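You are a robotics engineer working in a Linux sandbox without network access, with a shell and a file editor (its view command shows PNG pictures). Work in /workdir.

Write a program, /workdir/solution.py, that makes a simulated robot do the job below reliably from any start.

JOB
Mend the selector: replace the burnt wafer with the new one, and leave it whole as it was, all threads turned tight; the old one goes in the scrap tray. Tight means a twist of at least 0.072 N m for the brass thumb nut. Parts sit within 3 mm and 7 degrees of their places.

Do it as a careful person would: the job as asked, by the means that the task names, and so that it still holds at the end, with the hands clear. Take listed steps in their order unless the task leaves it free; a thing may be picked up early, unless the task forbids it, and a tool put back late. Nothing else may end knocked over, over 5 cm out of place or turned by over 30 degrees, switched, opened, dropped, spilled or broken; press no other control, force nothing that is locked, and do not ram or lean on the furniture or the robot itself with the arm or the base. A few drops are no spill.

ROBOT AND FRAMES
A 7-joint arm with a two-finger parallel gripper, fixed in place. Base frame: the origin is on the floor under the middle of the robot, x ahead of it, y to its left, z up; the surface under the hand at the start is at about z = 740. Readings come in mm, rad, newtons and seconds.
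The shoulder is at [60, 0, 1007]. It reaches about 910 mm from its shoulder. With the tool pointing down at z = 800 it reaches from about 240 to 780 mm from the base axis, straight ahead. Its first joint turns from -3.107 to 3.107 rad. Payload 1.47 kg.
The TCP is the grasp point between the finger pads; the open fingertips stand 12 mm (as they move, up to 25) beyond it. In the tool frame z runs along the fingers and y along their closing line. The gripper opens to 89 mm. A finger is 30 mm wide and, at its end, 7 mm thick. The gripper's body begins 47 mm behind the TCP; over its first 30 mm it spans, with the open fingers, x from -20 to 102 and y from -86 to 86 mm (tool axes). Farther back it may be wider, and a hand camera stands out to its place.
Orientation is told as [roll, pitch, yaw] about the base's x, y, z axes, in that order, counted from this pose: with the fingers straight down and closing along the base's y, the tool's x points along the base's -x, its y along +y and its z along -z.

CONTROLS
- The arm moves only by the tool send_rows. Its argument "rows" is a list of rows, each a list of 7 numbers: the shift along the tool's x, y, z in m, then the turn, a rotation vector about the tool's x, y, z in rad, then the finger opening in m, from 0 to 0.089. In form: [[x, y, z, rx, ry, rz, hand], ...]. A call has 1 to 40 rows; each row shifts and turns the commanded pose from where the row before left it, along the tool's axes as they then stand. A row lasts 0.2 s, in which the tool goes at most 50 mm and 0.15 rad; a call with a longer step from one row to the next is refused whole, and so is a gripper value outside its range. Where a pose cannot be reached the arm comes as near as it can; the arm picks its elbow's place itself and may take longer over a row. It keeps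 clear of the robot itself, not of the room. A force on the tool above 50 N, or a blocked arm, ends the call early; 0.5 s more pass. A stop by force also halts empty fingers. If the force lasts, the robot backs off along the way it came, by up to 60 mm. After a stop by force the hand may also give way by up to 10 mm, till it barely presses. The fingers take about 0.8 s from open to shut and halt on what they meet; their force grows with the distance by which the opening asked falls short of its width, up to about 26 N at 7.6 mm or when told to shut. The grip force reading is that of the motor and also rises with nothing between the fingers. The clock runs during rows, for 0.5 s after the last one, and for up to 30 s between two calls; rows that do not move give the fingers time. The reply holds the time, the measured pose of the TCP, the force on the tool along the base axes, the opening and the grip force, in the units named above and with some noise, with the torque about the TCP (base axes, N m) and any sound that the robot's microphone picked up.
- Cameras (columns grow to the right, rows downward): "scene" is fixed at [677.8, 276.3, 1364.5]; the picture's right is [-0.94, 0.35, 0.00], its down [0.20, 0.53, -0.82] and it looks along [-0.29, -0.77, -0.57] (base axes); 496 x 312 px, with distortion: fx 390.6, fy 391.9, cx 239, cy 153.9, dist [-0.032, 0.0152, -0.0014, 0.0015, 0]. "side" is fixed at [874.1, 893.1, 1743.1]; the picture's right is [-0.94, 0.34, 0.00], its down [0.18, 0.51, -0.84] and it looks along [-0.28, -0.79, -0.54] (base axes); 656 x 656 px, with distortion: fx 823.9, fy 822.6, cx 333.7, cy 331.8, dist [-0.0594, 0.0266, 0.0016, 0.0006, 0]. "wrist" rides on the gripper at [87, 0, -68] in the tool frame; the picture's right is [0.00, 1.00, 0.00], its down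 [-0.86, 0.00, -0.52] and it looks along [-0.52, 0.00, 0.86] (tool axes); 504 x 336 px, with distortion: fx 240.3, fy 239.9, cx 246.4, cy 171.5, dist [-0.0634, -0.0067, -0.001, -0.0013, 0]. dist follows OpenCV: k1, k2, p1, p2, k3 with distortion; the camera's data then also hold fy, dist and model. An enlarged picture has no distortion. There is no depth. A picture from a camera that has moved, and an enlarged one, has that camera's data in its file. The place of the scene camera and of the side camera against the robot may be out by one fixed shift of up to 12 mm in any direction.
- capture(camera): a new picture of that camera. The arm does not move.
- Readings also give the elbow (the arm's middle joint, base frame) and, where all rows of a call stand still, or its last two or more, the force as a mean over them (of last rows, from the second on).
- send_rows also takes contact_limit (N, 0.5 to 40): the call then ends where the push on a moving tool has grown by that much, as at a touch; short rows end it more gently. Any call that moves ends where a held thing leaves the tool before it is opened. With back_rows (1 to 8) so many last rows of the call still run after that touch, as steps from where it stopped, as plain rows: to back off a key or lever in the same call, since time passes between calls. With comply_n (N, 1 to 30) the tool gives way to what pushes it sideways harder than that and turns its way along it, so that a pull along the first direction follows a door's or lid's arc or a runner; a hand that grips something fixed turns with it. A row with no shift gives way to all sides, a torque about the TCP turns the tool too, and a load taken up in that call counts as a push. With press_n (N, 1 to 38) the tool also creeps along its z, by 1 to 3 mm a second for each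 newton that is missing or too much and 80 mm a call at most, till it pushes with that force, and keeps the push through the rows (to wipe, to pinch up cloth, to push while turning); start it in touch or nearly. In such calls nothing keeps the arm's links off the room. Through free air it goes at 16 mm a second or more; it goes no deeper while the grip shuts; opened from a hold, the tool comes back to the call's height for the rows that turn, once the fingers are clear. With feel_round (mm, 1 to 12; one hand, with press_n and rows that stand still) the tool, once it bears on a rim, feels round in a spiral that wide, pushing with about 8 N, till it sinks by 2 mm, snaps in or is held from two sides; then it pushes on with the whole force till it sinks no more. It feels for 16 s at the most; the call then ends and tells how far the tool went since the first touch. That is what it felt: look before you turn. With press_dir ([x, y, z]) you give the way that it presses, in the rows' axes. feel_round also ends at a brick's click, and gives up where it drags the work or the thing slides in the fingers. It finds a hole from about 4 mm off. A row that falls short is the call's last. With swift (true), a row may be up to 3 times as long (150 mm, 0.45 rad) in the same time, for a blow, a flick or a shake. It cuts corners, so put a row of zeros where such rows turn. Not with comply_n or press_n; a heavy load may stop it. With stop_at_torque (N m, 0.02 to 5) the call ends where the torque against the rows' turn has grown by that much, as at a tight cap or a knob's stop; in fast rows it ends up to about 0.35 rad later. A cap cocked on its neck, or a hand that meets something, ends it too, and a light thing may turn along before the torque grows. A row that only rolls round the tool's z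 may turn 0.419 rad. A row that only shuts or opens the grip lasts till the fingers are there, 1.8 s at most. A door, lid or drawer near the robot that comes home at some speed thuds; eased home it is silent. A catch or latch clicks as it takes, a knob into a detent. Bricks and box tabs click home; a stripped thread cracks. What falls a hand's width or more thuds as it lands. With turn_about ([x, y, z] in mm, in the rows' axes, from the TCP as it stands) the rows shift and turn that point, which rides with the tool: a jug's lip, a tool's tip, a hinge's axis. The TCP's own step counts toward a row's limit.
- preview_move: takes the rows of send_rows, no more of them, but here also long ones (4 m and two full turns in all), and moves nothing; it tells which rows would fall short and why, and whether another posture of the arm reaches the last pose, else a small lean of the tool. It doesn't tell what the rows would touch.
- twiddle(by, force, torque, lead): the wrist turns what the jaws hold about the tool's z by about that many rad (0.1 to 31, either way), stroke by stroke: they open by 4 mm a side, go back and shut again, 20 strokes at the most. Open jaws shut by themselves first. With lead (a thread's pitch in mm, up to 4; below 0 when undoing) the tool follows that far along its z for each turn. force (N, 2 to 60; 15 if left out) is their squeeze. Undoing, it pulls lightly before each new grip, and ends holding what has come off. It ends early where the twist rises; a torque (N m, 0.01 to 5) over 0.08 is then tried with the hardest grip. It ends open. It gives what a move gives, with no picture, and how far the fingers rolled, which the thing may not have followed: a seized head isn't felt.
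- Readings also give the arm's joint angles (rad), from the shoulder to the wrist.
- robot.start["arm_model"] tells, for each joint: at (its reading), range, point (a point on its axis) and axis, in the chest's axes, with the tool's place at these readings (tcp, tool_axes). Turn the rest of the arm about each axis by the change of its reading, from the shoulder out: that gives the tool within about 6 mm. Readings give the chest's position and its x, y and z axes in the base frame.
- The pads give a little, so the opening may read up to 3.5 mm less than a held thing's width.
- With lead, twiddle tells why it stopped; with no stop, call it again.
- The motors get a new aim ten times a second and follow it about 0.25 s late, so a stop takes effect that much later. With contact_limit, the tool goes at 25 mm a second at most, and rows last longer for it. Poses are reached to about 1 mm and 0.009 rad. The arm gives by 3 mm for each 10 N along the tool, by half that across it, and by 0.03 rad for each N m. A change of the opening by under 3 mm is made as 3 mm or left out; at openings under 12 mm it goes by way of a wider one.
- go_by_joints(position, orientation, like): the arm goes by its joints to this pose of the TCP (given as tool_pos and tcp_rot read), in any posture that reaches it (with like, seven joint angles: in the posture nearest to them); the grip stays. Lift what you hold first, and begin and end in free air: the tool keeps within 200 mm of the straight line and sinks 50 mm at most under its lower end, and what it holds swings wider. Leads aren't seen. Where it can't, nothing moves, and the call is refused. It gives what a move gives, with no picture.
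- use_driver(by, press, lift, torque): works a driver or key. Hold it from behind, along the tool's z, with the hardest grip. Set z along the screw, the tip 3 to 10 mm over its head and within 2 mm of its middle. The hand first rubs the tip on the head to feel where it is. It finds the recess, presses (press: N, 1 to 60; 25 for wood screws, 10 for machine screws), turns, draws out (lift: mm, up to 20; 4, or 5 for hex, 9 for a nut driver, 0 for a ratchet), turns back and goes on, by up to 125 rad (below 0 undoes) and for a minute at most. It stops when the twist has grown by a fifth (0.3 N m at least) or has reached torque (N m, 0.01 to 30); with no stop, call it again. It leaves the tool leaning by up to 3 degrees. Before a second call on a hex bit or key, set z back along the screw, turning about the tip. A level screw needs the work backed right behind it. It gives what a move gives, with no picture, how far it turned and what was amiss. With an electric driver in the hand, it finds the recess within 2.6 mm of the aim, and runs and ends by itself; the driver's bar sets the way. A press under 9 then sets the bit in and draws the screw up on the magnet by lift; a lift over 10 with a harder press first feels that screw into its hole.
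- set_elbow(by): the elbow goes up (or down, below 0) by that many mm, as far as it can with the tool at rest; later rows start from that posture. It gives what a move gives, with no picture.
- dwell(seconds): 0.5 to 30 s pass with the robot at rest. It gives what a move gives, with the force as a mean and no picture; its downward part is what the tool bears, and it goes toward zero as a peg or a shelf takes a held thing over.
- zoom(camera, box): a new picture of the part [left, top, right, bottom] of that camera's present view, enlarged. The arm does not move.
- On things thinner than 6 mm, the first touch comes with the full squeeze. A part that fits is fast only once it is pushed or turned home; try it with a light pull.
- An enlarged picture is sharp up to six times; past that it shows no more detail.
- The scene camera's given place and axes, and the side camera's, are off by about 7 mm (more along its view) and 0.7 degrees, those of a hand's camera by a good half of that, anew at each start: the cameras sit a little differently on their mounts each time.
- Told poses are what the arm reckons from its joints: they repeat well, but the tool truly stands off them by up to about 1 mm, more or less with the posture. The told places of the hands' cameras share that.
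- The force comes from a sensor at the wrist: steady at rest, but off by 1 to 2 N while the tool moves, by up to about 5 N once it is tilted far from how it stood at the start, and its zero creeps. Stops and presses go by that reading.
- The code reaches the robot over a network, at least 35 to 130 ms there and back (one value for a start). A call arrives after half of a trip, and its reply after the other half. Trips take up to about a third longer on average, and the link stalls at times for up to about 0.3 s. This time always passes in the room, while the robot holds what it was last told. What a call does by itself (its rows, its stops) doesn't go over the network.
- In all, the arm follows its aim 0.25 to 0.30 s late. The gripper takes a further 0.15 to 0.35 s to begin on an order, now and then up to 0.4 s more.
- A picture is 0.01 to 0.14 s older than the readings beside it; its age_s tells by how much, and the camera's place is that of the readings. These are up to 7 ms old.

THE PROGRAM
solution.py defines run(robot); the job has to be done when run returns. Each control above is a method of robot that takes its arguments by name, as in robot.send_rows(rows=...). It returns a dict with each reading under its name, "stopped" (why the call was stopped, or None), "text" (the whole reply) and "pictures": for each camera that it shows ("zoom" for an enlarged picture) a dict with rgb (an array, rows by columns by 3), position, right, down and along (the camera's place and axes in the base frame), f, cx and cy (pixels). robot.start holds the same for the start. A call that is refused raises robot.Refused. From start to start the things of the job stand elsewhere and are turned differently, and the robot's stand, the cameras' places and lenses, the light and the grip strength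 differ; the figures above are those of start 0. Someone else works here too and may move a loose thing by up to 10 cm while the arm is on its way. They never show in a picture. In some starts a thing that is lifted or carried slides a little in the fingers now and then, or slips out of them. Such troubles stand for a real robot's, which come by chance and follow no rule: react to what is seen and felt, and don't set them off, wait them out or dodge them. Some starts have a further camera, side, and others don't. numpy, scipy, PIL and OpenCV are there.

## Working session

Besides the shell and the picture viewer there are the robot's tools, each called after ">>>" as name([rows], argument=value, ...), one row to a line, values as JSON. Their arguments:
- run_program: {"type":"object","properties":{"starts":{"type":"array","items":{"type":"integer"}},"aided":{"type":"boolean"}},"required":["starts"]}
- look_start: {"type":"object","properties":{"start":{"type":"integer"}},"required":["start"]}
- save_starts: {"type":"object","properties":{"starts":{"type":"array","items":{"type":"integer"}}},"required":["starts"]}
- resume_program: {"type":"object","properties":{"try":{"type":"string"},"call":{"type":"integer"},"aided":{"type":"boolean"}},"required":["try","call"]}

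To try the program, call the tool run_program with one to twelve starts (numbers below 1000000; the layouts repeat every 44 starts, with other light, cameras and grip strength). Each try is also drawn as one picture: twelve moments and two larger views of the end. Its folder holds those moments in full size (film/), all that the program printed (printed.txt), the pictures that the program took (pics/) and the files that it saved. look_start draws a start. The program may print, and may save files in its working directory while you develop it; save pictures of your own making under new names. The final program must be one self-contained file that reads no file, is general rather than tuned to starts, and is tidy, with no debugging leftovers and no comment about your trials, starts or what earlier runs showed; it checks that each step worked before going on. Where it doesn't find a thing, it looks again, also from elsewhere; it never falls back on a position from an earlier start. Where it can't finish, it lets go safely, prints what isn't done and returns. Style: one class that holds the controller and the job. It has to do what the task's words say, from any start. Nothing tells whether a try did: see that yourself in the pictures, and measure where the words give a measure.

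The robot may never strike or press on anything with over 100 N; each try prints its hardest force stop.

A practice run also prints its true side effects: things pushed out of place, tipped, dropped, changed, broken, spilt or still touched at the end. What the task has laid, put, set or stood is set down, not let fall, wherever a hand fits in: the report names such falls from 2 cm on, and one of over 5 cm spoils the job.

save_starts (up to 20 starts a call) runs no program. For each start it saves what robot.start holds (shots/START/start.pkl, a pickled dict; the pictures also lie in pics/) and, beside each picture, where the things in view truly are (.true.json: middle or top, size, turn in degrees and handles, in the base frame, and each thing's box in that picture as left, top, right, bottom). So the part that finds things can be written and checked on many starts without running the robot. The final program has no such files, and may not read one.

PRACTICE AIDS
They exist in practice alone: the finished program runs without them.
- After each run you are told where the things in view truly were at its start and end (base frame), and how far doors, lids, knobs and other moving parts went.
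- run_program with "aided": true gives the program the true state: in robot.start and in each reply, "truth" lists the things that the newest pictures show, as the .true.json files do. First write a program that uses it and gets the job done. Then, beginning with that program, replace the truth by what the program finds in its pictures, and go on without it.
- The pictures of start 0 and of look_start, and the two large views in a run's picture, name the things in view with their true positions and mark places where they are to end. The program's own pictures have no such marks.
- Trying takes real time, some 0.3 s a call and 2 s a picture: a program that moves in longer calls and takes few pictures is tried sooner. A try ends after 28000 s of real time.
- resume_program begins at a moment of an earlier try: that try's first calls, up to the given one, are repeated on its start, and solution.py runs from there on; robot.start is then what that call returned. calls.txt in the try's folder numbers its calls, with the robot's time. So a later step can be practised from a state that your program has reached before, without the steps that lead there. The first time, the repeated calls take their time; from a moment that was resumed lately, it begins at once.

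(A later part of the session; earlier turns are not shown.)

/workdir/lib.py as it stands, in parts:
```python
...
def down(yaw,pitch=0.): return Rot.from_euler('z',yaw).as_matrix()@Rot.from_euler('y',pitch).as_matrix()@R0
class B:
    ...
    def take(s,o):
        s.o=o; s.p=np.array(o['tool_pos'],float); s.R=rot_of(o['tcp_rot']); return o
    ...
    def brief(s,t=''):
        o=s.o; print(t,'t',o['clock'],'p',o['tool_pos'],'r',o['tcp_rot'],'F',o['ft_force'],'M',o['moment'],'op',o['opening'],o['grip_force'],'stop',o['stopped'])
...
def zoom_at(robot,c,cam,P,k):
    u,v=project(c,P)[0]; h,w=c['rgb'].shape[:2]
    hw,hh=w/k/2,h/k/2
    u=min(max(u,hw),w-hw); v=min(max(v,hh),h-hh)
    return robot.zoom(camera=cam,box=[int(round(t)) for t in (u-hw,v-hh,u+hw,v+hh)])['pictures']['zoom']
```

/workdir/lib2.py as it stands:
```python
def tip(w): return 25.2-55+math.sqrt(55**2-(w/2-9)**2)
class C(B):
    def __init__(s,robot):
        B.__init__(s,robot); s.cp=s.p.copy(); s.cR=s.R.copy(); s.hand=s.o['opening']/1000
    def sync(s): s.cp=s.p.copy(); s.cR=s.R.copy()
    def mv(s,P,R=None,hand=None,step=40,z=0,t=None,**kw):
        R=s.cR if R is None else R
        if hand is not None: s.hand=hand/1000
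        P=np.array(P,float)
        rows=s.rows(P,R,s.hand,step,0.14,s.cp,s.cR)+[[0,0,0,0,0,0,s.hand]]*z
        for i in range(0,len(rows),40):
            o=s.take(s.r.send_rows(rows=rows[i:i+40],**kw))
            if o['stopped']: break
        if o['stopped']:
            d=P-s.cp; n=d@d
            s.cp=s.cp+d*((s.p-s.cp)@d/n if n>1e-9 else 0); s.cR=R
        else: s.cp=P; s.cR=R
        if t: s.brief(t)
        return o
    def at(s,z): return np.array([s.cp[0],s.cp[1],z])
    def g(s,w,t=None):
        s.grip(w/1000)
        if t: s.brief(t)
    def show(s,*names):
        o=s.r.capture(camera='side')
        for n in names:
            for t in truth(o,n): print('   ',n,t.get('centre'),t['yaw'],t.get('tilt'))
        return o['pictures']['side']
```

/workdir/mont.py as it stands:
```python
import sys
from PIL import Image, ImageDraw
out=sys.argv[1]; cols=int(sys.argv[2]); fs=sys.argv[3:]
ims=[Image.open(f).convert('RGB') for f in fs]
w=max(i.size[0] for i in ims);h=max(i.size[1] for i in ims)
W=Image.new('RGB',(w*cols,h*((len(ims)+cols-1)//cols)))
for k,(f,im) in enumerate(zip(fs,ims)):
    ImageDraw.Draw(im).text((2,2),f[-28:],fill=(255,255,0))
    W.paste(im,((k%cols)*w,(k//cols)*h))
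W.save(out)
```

View /workdir/m1.png

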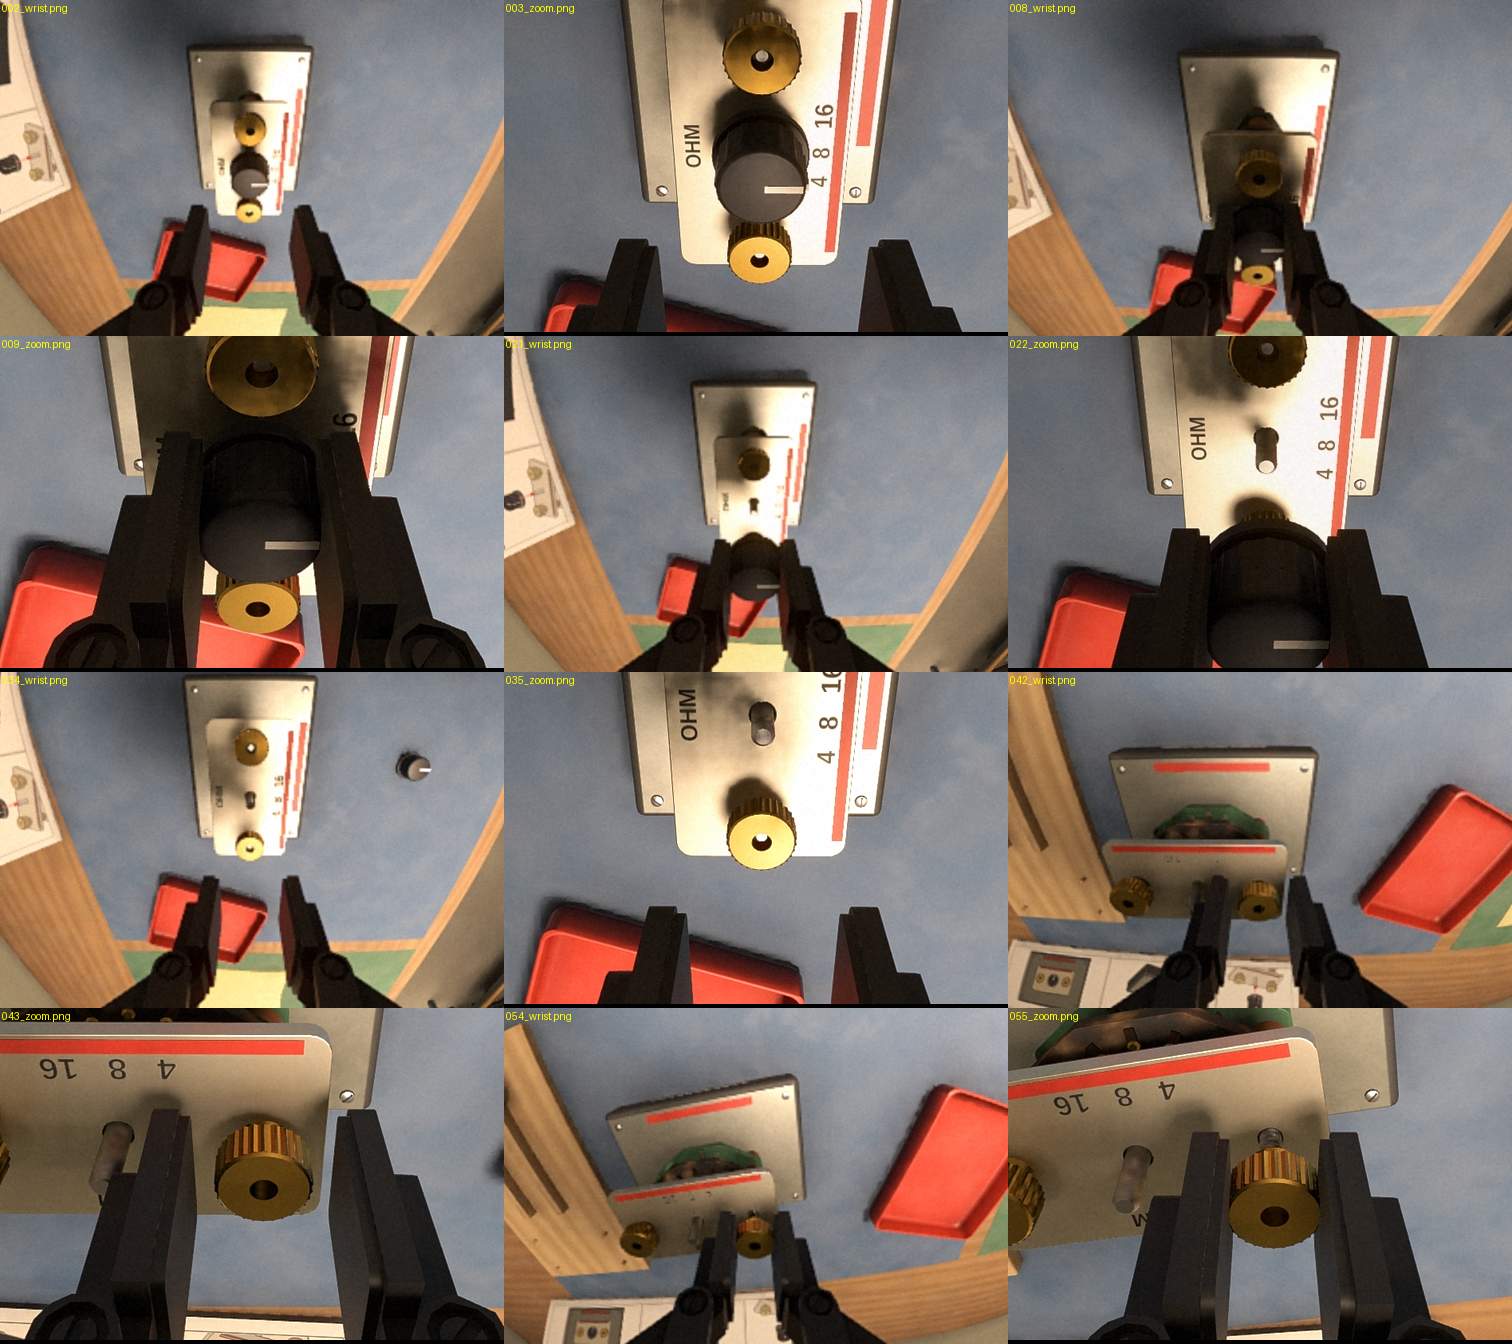

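View /workdir/m2.png

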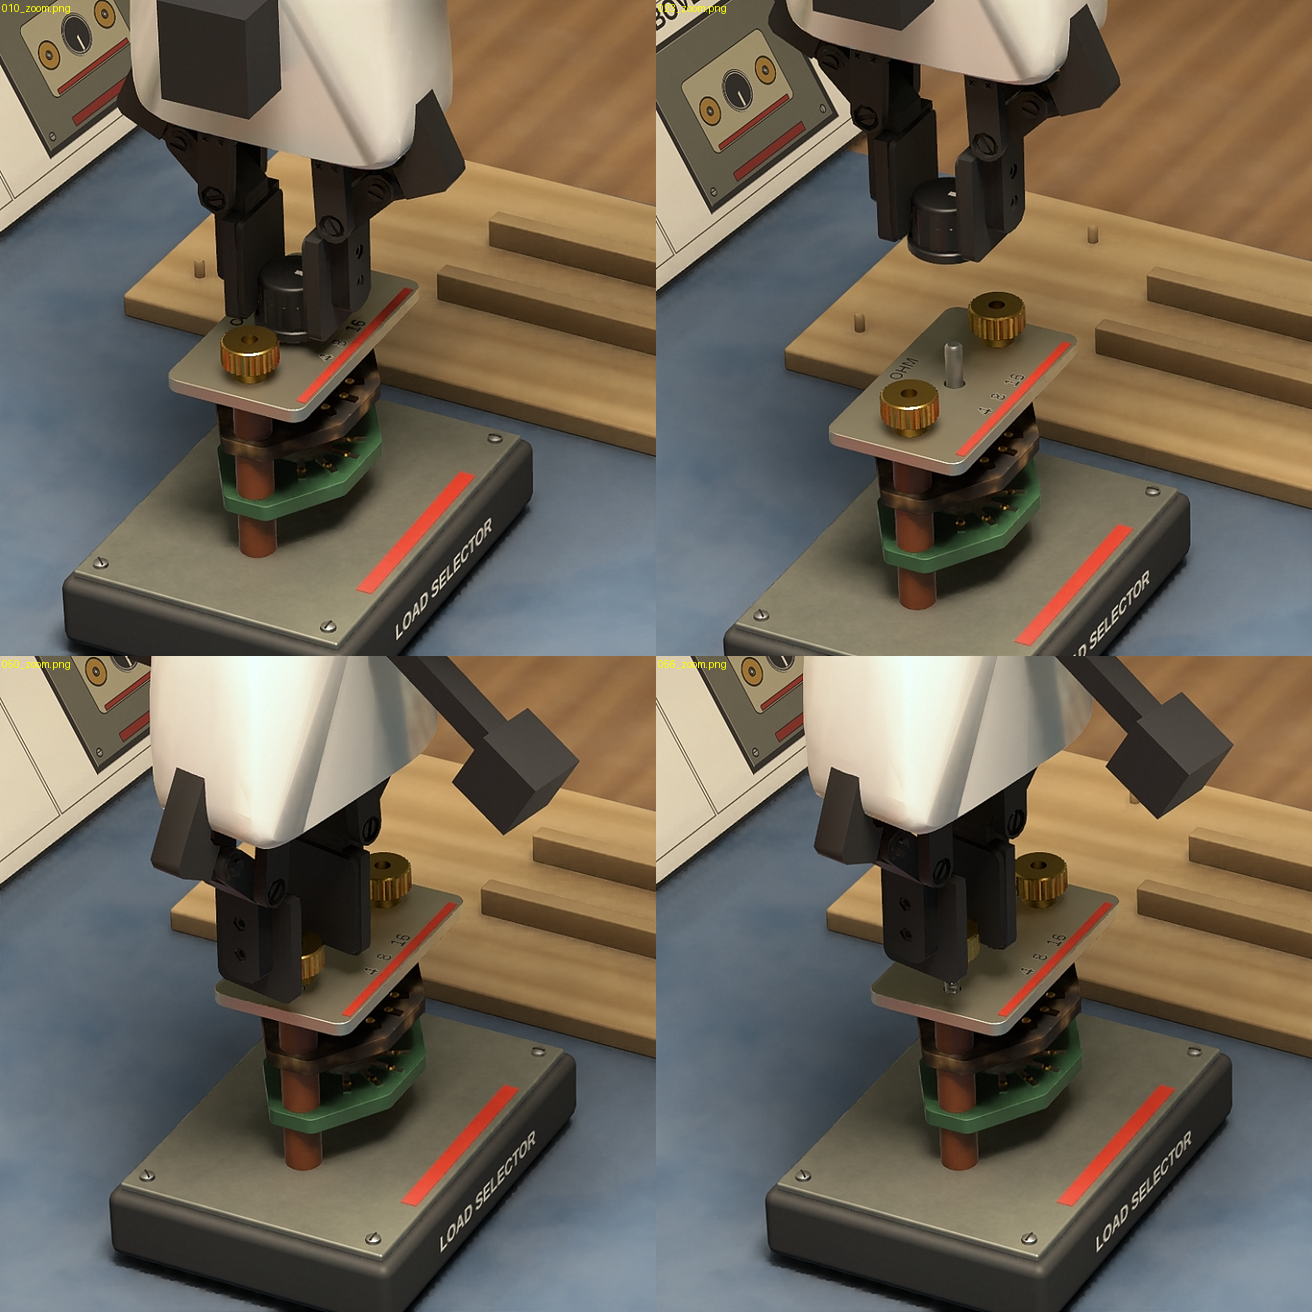

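```bash
cd /workdir; cat > lib3.py <<'E'
c=np.array([477.3,-477.3,0]); yaw=math.radians(-45)
f=np.array([math.cos(yaw),math.sin(yaw),0]); l=np.array([-f[1],f[0],0]); Z=np.array([0,0,1.])
RW=down(yaw+math.pi/2)
class D(C):
    def pics(s,P,side=True):
        w=s.r.capture(camera='wrist')['pictures']['wrist']
        zoom_at(s.r,w,'wrist',P,2.5)
        if side:
            if not hasattr(s,'sc'): s.sc=s.r.capture(camera='side')['pictures']['side']
            zoom_at(s.r,s.sc,'side',P,6)
    def unwind(s):
        s.sync()
        j7=s.o['joint angles'][6]
        cur=math.atan2(-s.R[1,0],-s.R[0,0]); d=(yaw+math.pi/2-cur+math.pi)%(2*math.pi)-math.pi
        d=min((d,d+2*math.pi,d-2*math.pi),key=lambda x:abs(j7-x-1.57))
        n=int(abs(d)/2)+1
        for i in range(n): s.mv(s.cp,down(cur+d*(i+1)/n))
    def pick(s,P,tipz,w,wo):
        s.mv(s.at(930)); s.mv(P+Z*930,RW,hand=wo)
        s.mv(P+Z*(tipz+tip(w)+20)); s.mv(P+Z*(tipz+tip(w)),step=5,z=1,t='down')
        s.g(0,'grip')
    def lift(s,dz):
        s.mv(s.at(s.cp[2]+dz),step=3,t='lift'); s.mv(s.at(930))
    def park(s,P,z,wo,R=None):
        s.mv(P+Z*930,R); s.mv(P+Z*(z+12)); s.mv(P+Z*(z-8),step=2,contact_limit=2,t='set'); s.g(wo); s.mv(s.at(s.cp[2]+30),step=10); s.mv(s.at(930))
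PK=dict(knob=c-170*f,n0=c-170*f+50*l,n1=c-170*f-50*l,s0=c-240*f+50*l,s1=c-240*f-50*l,plate=np.array([269+70*.695,-551-70*.719,0]))
E
cat > body.py <<'E'
def run(robot):
    b=D(robot); b.hand=0
    b.mv(b.at(930)); b.unwind(); b.brief('unw'); print(b.o['joint angles'])
    b.pics(b.p-20*Z)
    b.park(PK['n0'],770,30)
    N=c-32*l
    b.mv(N+Z*930,hand=30); b.mv(N+Z*875.5,step=10,z=1,t='nut')
    for i in range(4):
        o=b.take(robot.twiddle(by=-31,force=15,lead=-0.7)); print(o['text'].split('\n')[-3:]); b.brief()
        if o['opening']<20: break
    b.sync(); b.hand=0
    b.mv(b.at(930)); b.unwind()
    b.park(PK['n1'],770,30)
    b.show('brass thumb nut')
    b.mv(c+930*Z,hand=70); b.pics(c+850*Z)
    b.pick(c,836,52,68); b.pics(c+845*Z); b.lift(25); b.pics(b.p-20*Z)
    b.show('scale plate')
    b.park(PK['plate'],781,68)
    b.show('scale plate')
    b.mv(c+930*Z,hand=70); b.pics(c+850*Z)
    for k,sg in (('s0',1),('s1',-1)):
        b.pick(c+32*sg*l,828,12,26); b.pics(b.p-20*Z); b.lift(35); b.pics(b.p-20*Z); b.park(PK[k],771,26)
    b.show('switch spacer')
    b.pick(c,812,50,66); b.pics(b.p-20*Z); b.lift(50); b.pics(b.p-20*Z)
    b.park(np.array([675,-359,0]),775,66)
    b.show('burnt wafer')
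    b.mv(c+930*Z,hand=70); b.pics(c+850*Z)
E
cat lib.py lib2.py lib3.py body.py > solution.py
```

```text
(no output)
```

>>> resume_program(try="runs/009_start0", call=44, aided=true)

```text
start 0: the program ran to its end; ended at 507 s after 122 calls; force stops 0; side effects: none; picture: runs/010_start0/film.png
truly, at the start (base frame, mm): switch spacer middle [500.0, -455.0, 783.0], turned -135.0 degrees; switch spacer middle [500.0, -455.0, 807.0], turned -135.0 degrees; switch spacer middle [500.0, -455.0, 831.0], turned -135.0 degrees; green wafer middle [477.0, -477.0, 795.0], turned -135.0 degrees; new wafer middle [269.0, -551.0, 765.0], turned -136.0 degrees; scale plate middle [477.0, -477.0, 842.0], turned -135.0 degrees; brass thumb nut middle [500.0, -455.0, 852.0], turned -135.0 degrees; brass thumb nut middle [455.0, -500.0, 852.0], turned -135.0 degrees; selector knob middle [477.0, -477.0, 858.0], turned -135.0 degrees; burnt wafer middle [477.0, -477.0, 819.0], turned -135.0 degrees; scrap top [684.0, -359.0, 744.0], turned -155.0 degrees; parking board middle [339.0, -622.0, 751.0], turned -136.0 degrees
truly, at the end (base frame, mm): switch spacer middle [500.0, -455.0, 783.0], turned -135.0 degrees; switch spacer middle [500.0, -455.0, 807.0], turned -135.0 degrees; switch spacer middle [455.0, -500.0, 807.0], turned -135.0 degrees; switch spacer middle [343.0, -273.0, 749.0], turned -135.0 degrees; switch spacer middle [272.0, -343.0, 749.0], turned -135.0 degrees; green wafer middle [477.0, -477.0, 795.0], turned -135.0 degrees; new wafer middle [269.0, -551.0, 765.0], turned -136.0 degrees; scale plate middle [317.0, -602.0, 764.0], turned -135.0 degrees; brass thumb nut middle [417.0, -356.0, 747.0], turned 45.0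 degrees; brass thumb nut middle [322.0, -393.0, 747.0], turned 45.0 degrees; selector knob middle [357.0, -357.0, 750.0], turned -135.0 degrees; burnt wafer middle [660.0, -368.0, 758.0], turned -134.0 degrees; scrap top [684.0, -359.0, 744.0], turned -155.0 degrees; selector base middle [477.0, -477.0, 800.0], turned -135.0 degrees; parking board middle [339.0, -622.0, 751.0], turned -136.0 degrees; scrap tray middle [684.0, -359.0, 752.0], turned -155.0 degrees
5.9 p [317.9, -602.1, 781.4] r [-0.002, 0.003, 0.787] F [0.6, -0.2, 0.6] M [-0.01, 0.09, 0.01] op 52.0 25.7 stop stopped in row 8: the force on the tool changed by as much as was asked; the commanded pose now lies on the row's line, as far along as the tool got
    scale plate [317.0, -602.0, 764.0] -135.0 0
down t 446.7 p [500.0, -454.9, 852.2] r [-0.002, 0.003, 0.782] F [0.1, -0.2, 0.4] M [0.02, 0.02, 0.01] op 26.5 0.1 stop None
grip t 448.1 p [500.0, -455.0, 852.3] r [-0.002, 0.003, 0.782] F [0.1, 0.0, 0.4] M [-0.01, 0.02, 0.01] op 12.0 26.2 stop None
lift t 451.4 p [500.3, -454.8, 887.1] r [-0.004, 0.003, 0.784] F [0.2, -0.1, -0.1] M [0.0, 0.04, -0.01] op 12.0 26.3 stop None
set t 458.3 p [343.3, -273.1, 770.8] r [-0.003, 0.004, 0.782] F [0.4, -0.1, 0.5] M [0.01, 0.06, 0.01] op 12.0 26.1 stop stopped in row 8: the force on the tool changed by as much as was asked; the commanded pose now lies on the row's line, as far along as the tool got
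down t 468.1 p [455.3, -500.0, 852.5] r [-0.002, 0.003, 0.782] F [0.3, -0.2, 0.2] M [0.01, 0.05, 0.0] op 26.5 0.0 stop None
grip t 469.5 p [455.3, -500.0, 852.6] r [-0.003, 0.003, 0.782] F [0.3, -0.1, 0.4] M [-0.01, 0.04, 0.01] op 12.0 25.4 stop None
lift t 472.6 p [454.9, -499.8, 888.1] r [-0.003, 0.003, 0.782] F [-0.1, 0.1, 0.1] M [-0.02, -0.02, -0.01] op 12.0 25.9 stop None
set t 479.4 p [272.3, -343.0, 771.1] r [-0.002, 0.003, 0.782] F [0.2, -0.1, 0.7] M [0.01, 0.06, 0.01] op 12.0 25.5 stop stopped in row 8: the force on the tool changed by as much as was asked; the commanded pose now lies on the row's line, as far along as the tool got
    switch spacer [500.0, -455.0, 783.0] -135.0 0
    switch spacer [500.0, -455.0, 807.0] -135.0 0
    switch spacer [343.0, -273.0, 749.0] -135.0 0
    switch spacer [272.0, -343.0, 749.0] -135.0 0
down t 489.2 p [477.1, -477.7, 834.5] r [-0.002, 0.003, 0.782] F [0.4, -0.2, 0.2] M [0.02, 0.08, 0.01] op 66.3 0.1 stop None
grip t 491.1 p [477.1, -477.8, 834.7] r [-0.002, 0.003, 0.782] F [0.3, -0.1, 0.3] M [0.0, 0.05, 0.01] op 49.9 25.6 stop None
lift t 495.3 p [477.4, -477.3, 884.2] r [-0.002, 0.003, 0.782] F [0.1, 0.0, -0.1] M [-0.02, 0.02, 0.0] op 49.9 25.7 stop None
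set t 501.4 p [658.8, -368.6, 783.7] r [-0.002, 0.002, 0.783] F [0.5, 0.3, 0.3] M [-0.07, 0.07, 0.01] op 49.9 25.2 stop stopped in row 3: the force on the tool changed by as much as was asked; the commanded pose now lies on the row's line, as far along as the tool got
    burnt wafer [660.0, -368.0, 758.0] -134.0 16
```

```bash
cd /workdir; d=$(ls -d runs/* | tail -1); cat $d/printed.txt; ls $d/pics/*.png | xargs -n1 basename | tr '\n' ' '; cat $d/calls.txt | tail -3
```

```text
unw t 212.2 p [499.8, -455.0, 929.3] r [-0.002, 0.0, 0.785] F [0.2, -0.1, 0.0] M [0.0, 0.04, -0.01] op 18.5 25.5 stop None
[-0.468, 0.648, -0.489, 1.314, 0.304, 1.251, 1.389]
set t 218.1 p [392.9, -322.6, 764.4] r [-0.002, 0.0, 0.787] F [0.4, 0.0, 0.5] M [-0.02, 0.04, 0.0] op 0.0 21.4 stop stopped in row 10: the force on the tool changed by as much as was asked; the commanded pose now lies on the row's line, as far along as the tool got
nut t 227.6 p [455.3, -499.6, 876.0] r [-0.002, 0.0, 0.787] F [0.3, -0.3, 0.0] M [0.04, 0.06, 0.0] op 29.9 0.0 stop None
['chest axes: [[1.0, 0.0, 0.0], [0.0, 1.0, 0.0], [0.0, 0.0, 1.0]]', 'fingers rolled: -16.93', 'strokes: 6']
 t 293.0 p [454.8, -500.3, 878.6] r [0.0, 0.003, -1.133] F [0.6, 0.2, 0.3] M [-0.04, 0.09, 0.0] op 28.9 0.0 stop None
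['chest axes: [[1.0, 0.0, 0.0], [0.0, 1.0, 0.0], [0.0, 0.0, 1.0]]', 'fingers rolled: -15.708', 'strokes: 6']
 t 366.4 p [455.1, -500.0, 880.9] r [-0.014, -0.005, -1.134] F [-0.1, 0.0, 0.0] M [-0.02, -0.01, 0.0] op 28.9 0.1 stop None
['fingers rolled: -6.283', 'strokes: 3', 'stopped: it has come off its thread and is still held']
 t 396.8 p [454.7, -499.3, 886.0] r [-0.009, -0.009, -1.133] F [0.2, 0.1, 0.0] M [-0.02, 0.04, 0.01] op 18.5 25.7 stop it has come off its thread and is still held
set t 412.7 p [322.0, -393.2, 771.2] r [-0.003, 0.002, 0.787] F [0.2, 0.0, 0.4] M [-0.01, 0.06, 0.01] op 18.5 26.1 stop stopped in row 7: the force on the tool changed by as much as was asked; the commanded pose now lies on the row's line, as far along as the tool got
    brass thumb nut [417.0, -356.0, 747.0] 45.0 0
    brass thumb nut [322.0, -393.0, 747.0] 45.0 0
down t 423.4 p [477.5, -477.3, 858.7] r [-0.002, 0.004, 0.786] F [0.2, 0.0, 0.1] M [-0.01, 0.02, 0.0] op 66.8 0.0 stop None
grip t 425.1 p [477.6, -477.3, 859.0] r [-0.004, 0.004, 0.786] F [0.2, 0.0, 0.1] M [-0.01, 0.04, 0.0] op 52.0 25.8 stop None
lift t 427.8 p [477.8, -477.8, 884.0] r [-0.004, 0.004, 0.786] F [0.3, 0.1, -0.4] M [-0.02, 0.05, 0.0] op 52.0 25.7 stop None
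    scale plate [477.0, -477.0, 913.0] -135.0 0
set t 435.9 p [317.9, -602.1, 781.4] r [-0.002, 0.003, 0.787] F [0.6, -0.2, 0.6] M [-0.01, 0.09, 0.01] op 52.0 25.7 stop stopped in row 8: the force on the tool changed by as much as was asked; the commanded pose now lies on the row's line, as far along as the tool got
    scale plate [317.0, -602.0, 764.0] -135.0 0
down t 446.7 p [500.0, -454.9, 852.2] r [-0.002, 0.003, 0.782] F [0.1, -0.2, 0.4] M [0.02, 0.02, 0.01] op 26.5 0.1 stop None
grip t 448.1 p [500.0, -455.0, 852.3] r [-0.002, 0.003, 0.782] F [0.1, 0.0, 0.4] M [-0.01, 0.02, 0.01] op 12.0 26.2 stop None
lift t 451.4 p [500.3, -454.8, 887.1] r [-0.004, 0.003, 0.784] F [0.2, -0.1, -0.1] M [0.0, 0.04, -0.01] op 12.0 26.3 stop None
set t 458.3 p [343.3, -273.1, 770.8] r [-0.003, 0.004, 0.782] F [0.4, -0.1, 0.5] M [0.01, 0.06, 0.01] op 12.0 26.1 stop stopped in row 8: the force on the tool changed by as much as was asked; the commanded pose now lies on the row's line, as far along as the tool got
down t 468.1 p [455.3, -500.0, 852.5] r [-0.002, 0.003, 0.782] F [0.3, -0.2, 0.2] M [0.01, 0.05, 0.0] op 26.5 0.0 stop None
grip t 469.5 p [455.3, -500.0, 852.6] r [-0.003, 0.003, 0.782] F [0.3, -0.1, 0.4] M [-0.01, 0.04, 0.01] op 12.0 25.4 stop None
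lift t 472.6 p [454.9, -499.8, 888.1] r [-0.003, 0.003, 0.782] F [-0.1, 0.1, 0.1] M [-0.02, -0.02, -0.01] op 12.0 25.9 stop None
set t 479.4 p [272.3, -343.0, 771.1] r [-0.002, 0.003, 0.782] F [0.2, -0.1, 0.7] M [0.01, 0.06, 0.01] op 12.0 25.5 stop stopped in row 8: the force on the tool changed by as much as was asked; the commanded pose now lies on the row's line, as far along as the tool got
    switch spacer [500.0, -455.0, 783.0] -135.0 0
    switch spacer [500.0, -455.0, 807.0] -135.0 0
    switch spacer [343.0, -273.0, 749.0] -135.0 0
    switch spacer [272.0, -343.0, 749.0] -135.0 0
down t 489.2 p [477.1, -477.7, 834.5] r [-0.002, 0.003, 0.782] F [0.4, -0.2, 0.2] M [0.02, 0.08, 0.01] op 66.3 0.1 stop None
grip t 491.1 p [477.1, -477.8, 834.7] r [-0.002, 0.003, 0.782] F [0.3, -0.1, 0.3] M [0.0, 0.05, 0.01] op 49.9 25.6 stop None
lift t 495.3 p [477.4, -477.3, 884.2] r [-0.002, 0.003, 0.782] F [0.1, 0.0, -0.1] M [-0.02, 0.02, 0.0] op 49.9 25.7 stop None
set t 501.4 p [658.8, -368.6, 783.7] r [-0.002, 0.002, 0.783] F [0.5, 0.3, 0.3] M [-0.07, 0.07, 0.01] op 49.9 25.2 stop stopped in row 3: the force on the tool changed by as much as was asked; the commanded pose now lies on the row's line, as far along as the tool got
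    burnt wafer [660.0, -368.0, 758.0] -134.0 16
058_wrist.png 059_zoom.png 060_side.png 061_zoom.png 088_side.png 091_wrist.png 092_zoom.png 093_zoom.png 099_wrist.png 100_zoom.png 101_zoom.png 104_wrist.png 105_zoom.png 106_zoom.png 107_side.png 114_side.png 117_wrist.png 118_zoom.png 119_zoom.png 125_wrist.png 126_zoom.png 127_zoom.png 130_wrist.png 131_zoom.png 132_zoom.png 145_wrist.png 146_zoom.png 147_zoom.png 150_wrist.png 151_zoom.png 152_zoom.png 159_side.png 166_wrist.png 167_zoom.png 168_zoom.png 171_wrist.png 172_zoom.png 173_zoom.png 180_side.png 182_wrist.png 183_zoom.png 184_zoom.png 164 506.9 s capture
165 506.9 s zoom
166 507.0 s zoom
```

```bash
cd /workdir/runs/010_start0/pics; python3 /workdir/mont.py /workdir/m1.png 3 059_zoom.png 092_zoom.png 100_zoom.png 105_zoom.png 118_zoom.png 126_zoom.png 131_zoom.png 146_zoom.png 167_zoom.png 172_zoom.png 182_wrist.png 183_zoom.png; python3 /workdir/mont.py /workdir/m2.png 2 106_zoom.png 119_zoom.png 173_zoom.png 184_zoom.png; sed -n 45,66p ../calls.txt
```

```text
45 203.6 s send_rows
46 206.4 s send_rows
47 209.2 s send_rows
48 212.2 s send_rows
49 212.2 s capture
50 212.3 s zoom
51 212.3 s capture
52 212.4 s zoom
53 214.0 s send_rows
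54 215.5 s send_rows
55 218.1 s send_rows
56 219.8 s send_rows
57 221.0 s send_rows
58 222.4 s send_rows
59 224.8 s send_rows
60 227.6 s send_rows
61 293.0 s twiddle
62 366.4 s twiddle
63 396.8 s twiddle
64 397.8 s send_rows
65 400.6 s send_rows
66 403.3 s send_rows
```

View /workdir/m1.png

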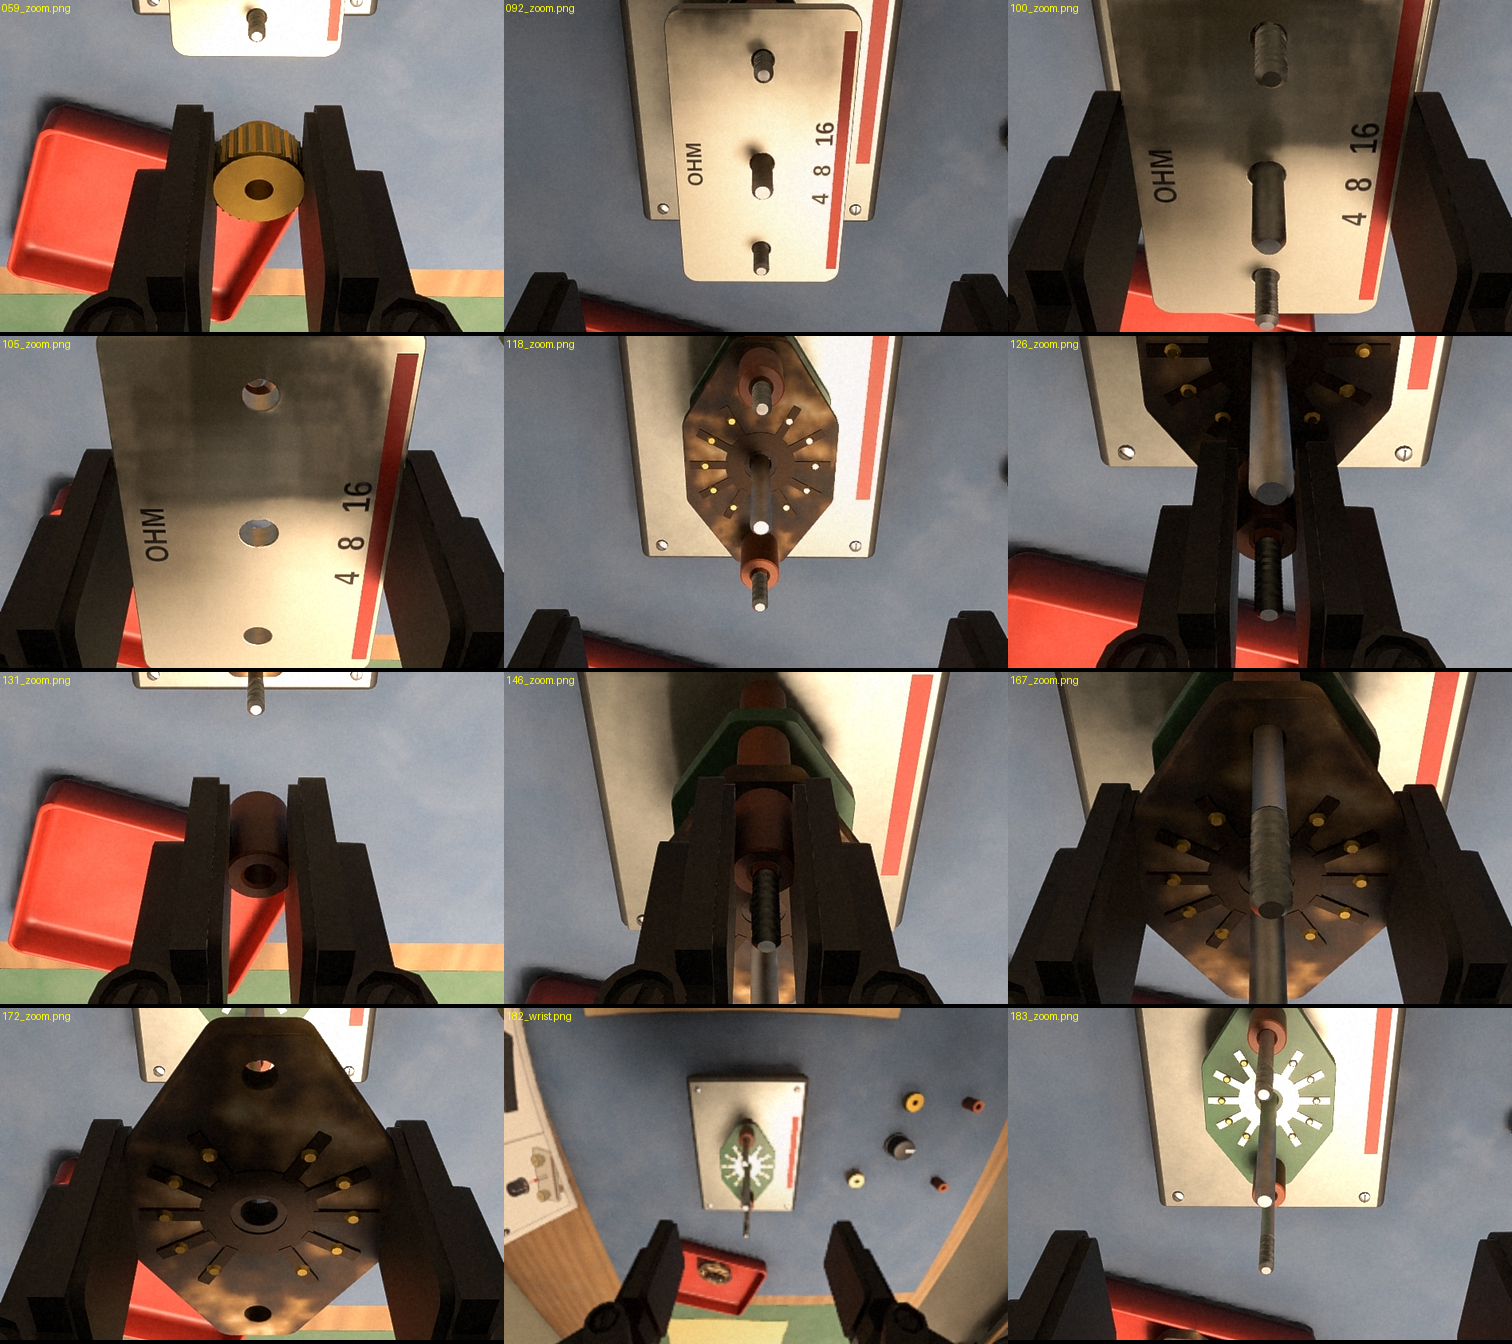

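View /workdir/m2.png

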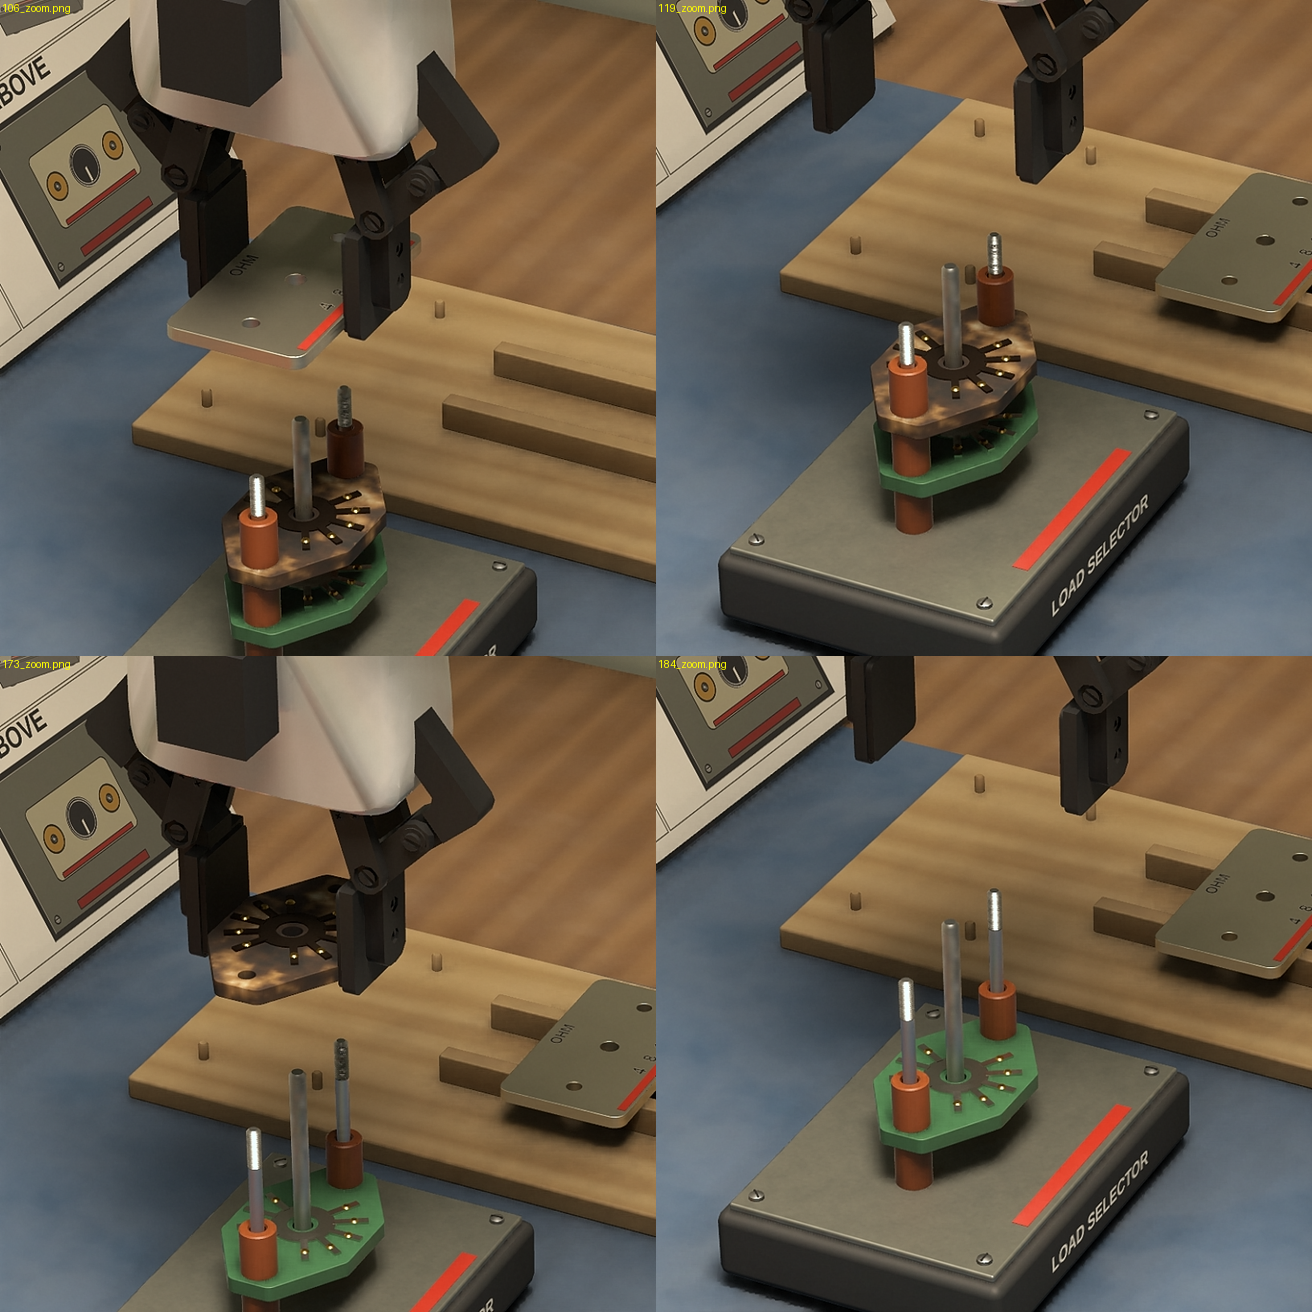

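```bash
cd /workdir; ls -l --time-style=full-iso runs/ | cut -c30-; cat > body.py <<'E'
def run(robot):
    b=D(robot)
    def insert(P,z0,z1,wo,name):
        b.mv(P+Z*930,RW); b.pics(b.p-20*Z,False); b.mv(P+Z*z0,z=1,t='above')
        b.mv(P+Z*z1,step=2,contact_limit=4,t='insert')
        b.pics(b.p-20*Z)
        if wo: 
            b.g(wo); b.mv(b.at(930),step=20); b.show(name)
    W=np.array([269.,-551,0])
    b.mv(W+930*Z,down(math.radians(44)),hand=66); b.mv(W+800*Z); b.mv(W+Z*(758+tip(50)),step=5,z=1); b.g(0,'grip'); b.lift(10)
    insert(c+0.8*f,887,830,66,'new wafer')
    for k,sg in (('s0',1),('s1',-1)):
        b.pick(PK[k],746,12,26); b.lift(5); insert(c+32*sg*l+(1.0*l if sg>0 else 0),880,848,26,'switch spacer')
    b.pick(np.array([317.4,-601.8,0]),758,52,68); b.lift(5); insert(c,886,855,68,'scale plate')
    b.pick(PK['n1'],745,18,30); b.lift(5); insert(c-32*l,890,875,0,'')
    for i in range(4):
        o=b.take(robot.twiddle(by=31,force=15,lead=0.8,torque=0.1)); print(o['text'].split('\n')[-3:]); b.brief()
        b.show('brass thumb nut')
        if o['stopped']: break
E
cat lib.py lib2.py lib3.py body.py > solution.py
```

```text
 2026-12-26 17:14:06.995567340 +0000 004_start0
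 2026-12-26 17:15:19.111570382 +0000 005_start0
 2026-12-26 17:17:48.175576669 +0000 006_start0
 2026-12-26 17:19:52.083581895 +0000 007_start0
 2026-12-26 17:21:25.515585836 +0000 008_start0
 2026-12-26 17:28:08.279602824 +0000 009_start0
 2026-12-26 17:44:11.859643466 +0000 010_start0
```

>>> resume_program(try="runs/010_start0", call=166, aided=true)

```text
start 0: the program ran to its end; ended at 443 s after 89 calls; force stops 1, the hardest at 64 N; side effects: none; picture: runs/011_start0/film.png
truly, at the start (base frame, mm): switch spacer middle [500.0, -455.0, 783.0], turned -135.0 degrees; switch spacer middle [500.0, -455.0, 807.0], turned -135.0 degrees; switch spacer middle [500.0, -455.0, 831.0], turned -135.0 degrees; green wafer middle [477.0, -477.0, 795.0], turned -135.0 degrees; new wafer middle [269.0, -551.0, 765.0], turned -136.0 degrees; scale plate middle [477.0, -477.0, 842.0], turned -135.0 degrees; brass thumb nut middle [500.0, -455.0, 852.0], turned -135.0 degrees; brass thumb nut middle [455.0, -500.0, 852.0], turned -135.0 degrees; selector knob middle [477.0, -477.0, 858.0], turned -135.0 degrees; burnt wafer middle [477.0, -477.0, 819.0], turned -135.0 degrees; scrap top [684.0, -359.0, 744.0], turned -155.0 degrees; parking board middle [339.0, -622.0, 751.0], turned -136.0 degrees
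truly, at the end (base frame, mm): switch spacer middle [500.0, -455.0, 783.0], turned -135.0 degrees; switch spacer middle [500.0, -455.0, 807.0], turned -135.0 degrees; switch spacer middle [500.0, -455.0, 831.0], turned -135.0 degrees; green wafer middle [477.0, -477.0, 795.0], turned -135.0 degrees; new wafer middle [478.0, -477.0, 860.0], turned -124.0 degrees; scale plate middle [477.0, -477.0, 842.0], turned -135.0 degrees; brass thumb nut middle [393.0, -323.0, 747.0], turned 45.0 degrees; brass thumb nut middle [455.0, -500.0, 852.0], turned -135.0 degrees; selector knob middle [357.0, -357.0, 750.0], turned -135.0 degrees; burnt wafer middle [477.0, -477.0, 819.0], turned -135.0 degrees; scrap top [684.0, -359.0, 744.0], turned -155.0 degrees; selector base middle [477.0, -477.0, 800.0], turned -135.0 degrees; parking board middle [339.0, -622.0, 751.0], turned -136.0 degrees; scrap tray middle [684.0, -359.0, 752.0], turned -155.0 degrees; selector leaflet middle [611.0, -788.0, 873.0], turned -139.0 degrees
, 889.1] r [-0.007, 0.0, 0.787] F [1.0, 1.7, 13.0] M [0.05, 0.07, 0.01] op 0.0 20.9 stop None
insert t 388.2 p [454.9, -500.1, 889.2] r [-0.007, 0.0, 0.787] F [0.3, 0.0, 1.1] M [0.0, 0.11, 0.0] op 0.0 20.8 stop stopped in row 3: the force on the tool changed by as much as was asked; the commanded pose now lies on the row's line, as far along as the tool got
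    switch spacer [500.0, -455.0, 783.0] -135.0 0
    switch spacer [455.0, -500.0, 783.0] -135.0 0
    switch spacer [500.0, -455.0, 807.0] -135.0 0
    switch spacer [455.0, -500.0, 807.0] -135.0 0
    switch spacer [500.0, -455.0, 831.0] -135.0 0
down t 397.0 p [318.2, -601.6, 779.9] r [0.002, -0.002, 0.789] F [0.7, 0.2, -0.2] M [-0.04, 0.1, 0.0] op 68.4 0.0 stop None
grip t 398.8 p [318.2, -601.6, 779.9] r [0.002, -0.002, 0.789] F [0.7, 0.1, -0.1] M [-0.02, 0.11, 0.0] op 0.0 15.2 stop None
lift t 399.8 p [318.0, -601.3, 784.1] r [0.002, -0.002, 0.787] F [0.0, -0.2, 0.0] M [0.01, 0.0, -0.01] op 0.0 15.5 stop None
above t 404.2 p [478.0, -476.8, 887.5] r [0.0, 0.0, 0.789] F [1.2, 0.7, 4.4] M [-0.04, 0.08, 0.01] op 0.0 20.0 stop None
insert t 405.4 p [478.0, -476.7, 887.6] r [0.0, 0.002, 0.789] F [0.4, 0.4, 1.0] M [0.0, 0.06, 0.01] op 0.0 20.4 stop stopped in row 3: the force on the tool changed by as much as was asked; the commanded pose now lies on the row's line, as far along as the tool got
    scale plate [477.0, -477.0, 842.0] -135.0 0
down t 413.8 p [322.0, -392.5, 769.7] r [0.0, 0.002, 0.787] F [0.2, 0.1, 0.5] M [-0.02, 0.03, 0.01] op 29.6 0.0 stop None
grip t 415.2 p [322.0, -392.5, 769.7] r [0.0, 0.002, 0.787] F [0.2, 0.0, 0.6] M [-0.01, 0.04, 0.01] op 0.0 21.1 stop None
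lift t 416.2 p [321.9, -392.3, 775.0] r [-0.002, 0.002, 0.787] F [0.3, -0.1, 0.0] M [0.01, 0.04, 0.01] op 0.0 21.3 stop None
above t 421.0 p [454.2, -499.3, 889.2] r [0.0, 0.002, 0.787] F [0.1, -0.1, 1.2] M [-0.01, 0.08, 0.0] op 0.0 19.8 stop None
insert t 422.3 p [454.3, -499.3, 889.3] r [0.0, 0.004, 0.787] F [0.3, -0.2, 0.3] M [0.01, 0.08, 0.01] op 0.0 19.7 stop stopped in row 3: the force on the tool changed by as much as was asked; the commanded pose now lies on the row's line, as far along as the tool got
['fingers rolled: 1.745', 'strokes: 2', 'stopped: the grip shut on nothing']
 t 443.2 p [453.7, -499.3, 890.5] r [-0.003, -0.003, 2.18] F [0.0, -0.1, 0.2] M [0.01, -0.01, 0.01] op 0.0 20.9 stop the grip shut on nothing
    brass thumb nut [393.0, -323.0, 747.0] 45.0 0
    brass thumb nut [455.0, -500.0, 852.0] -135.0 0
```

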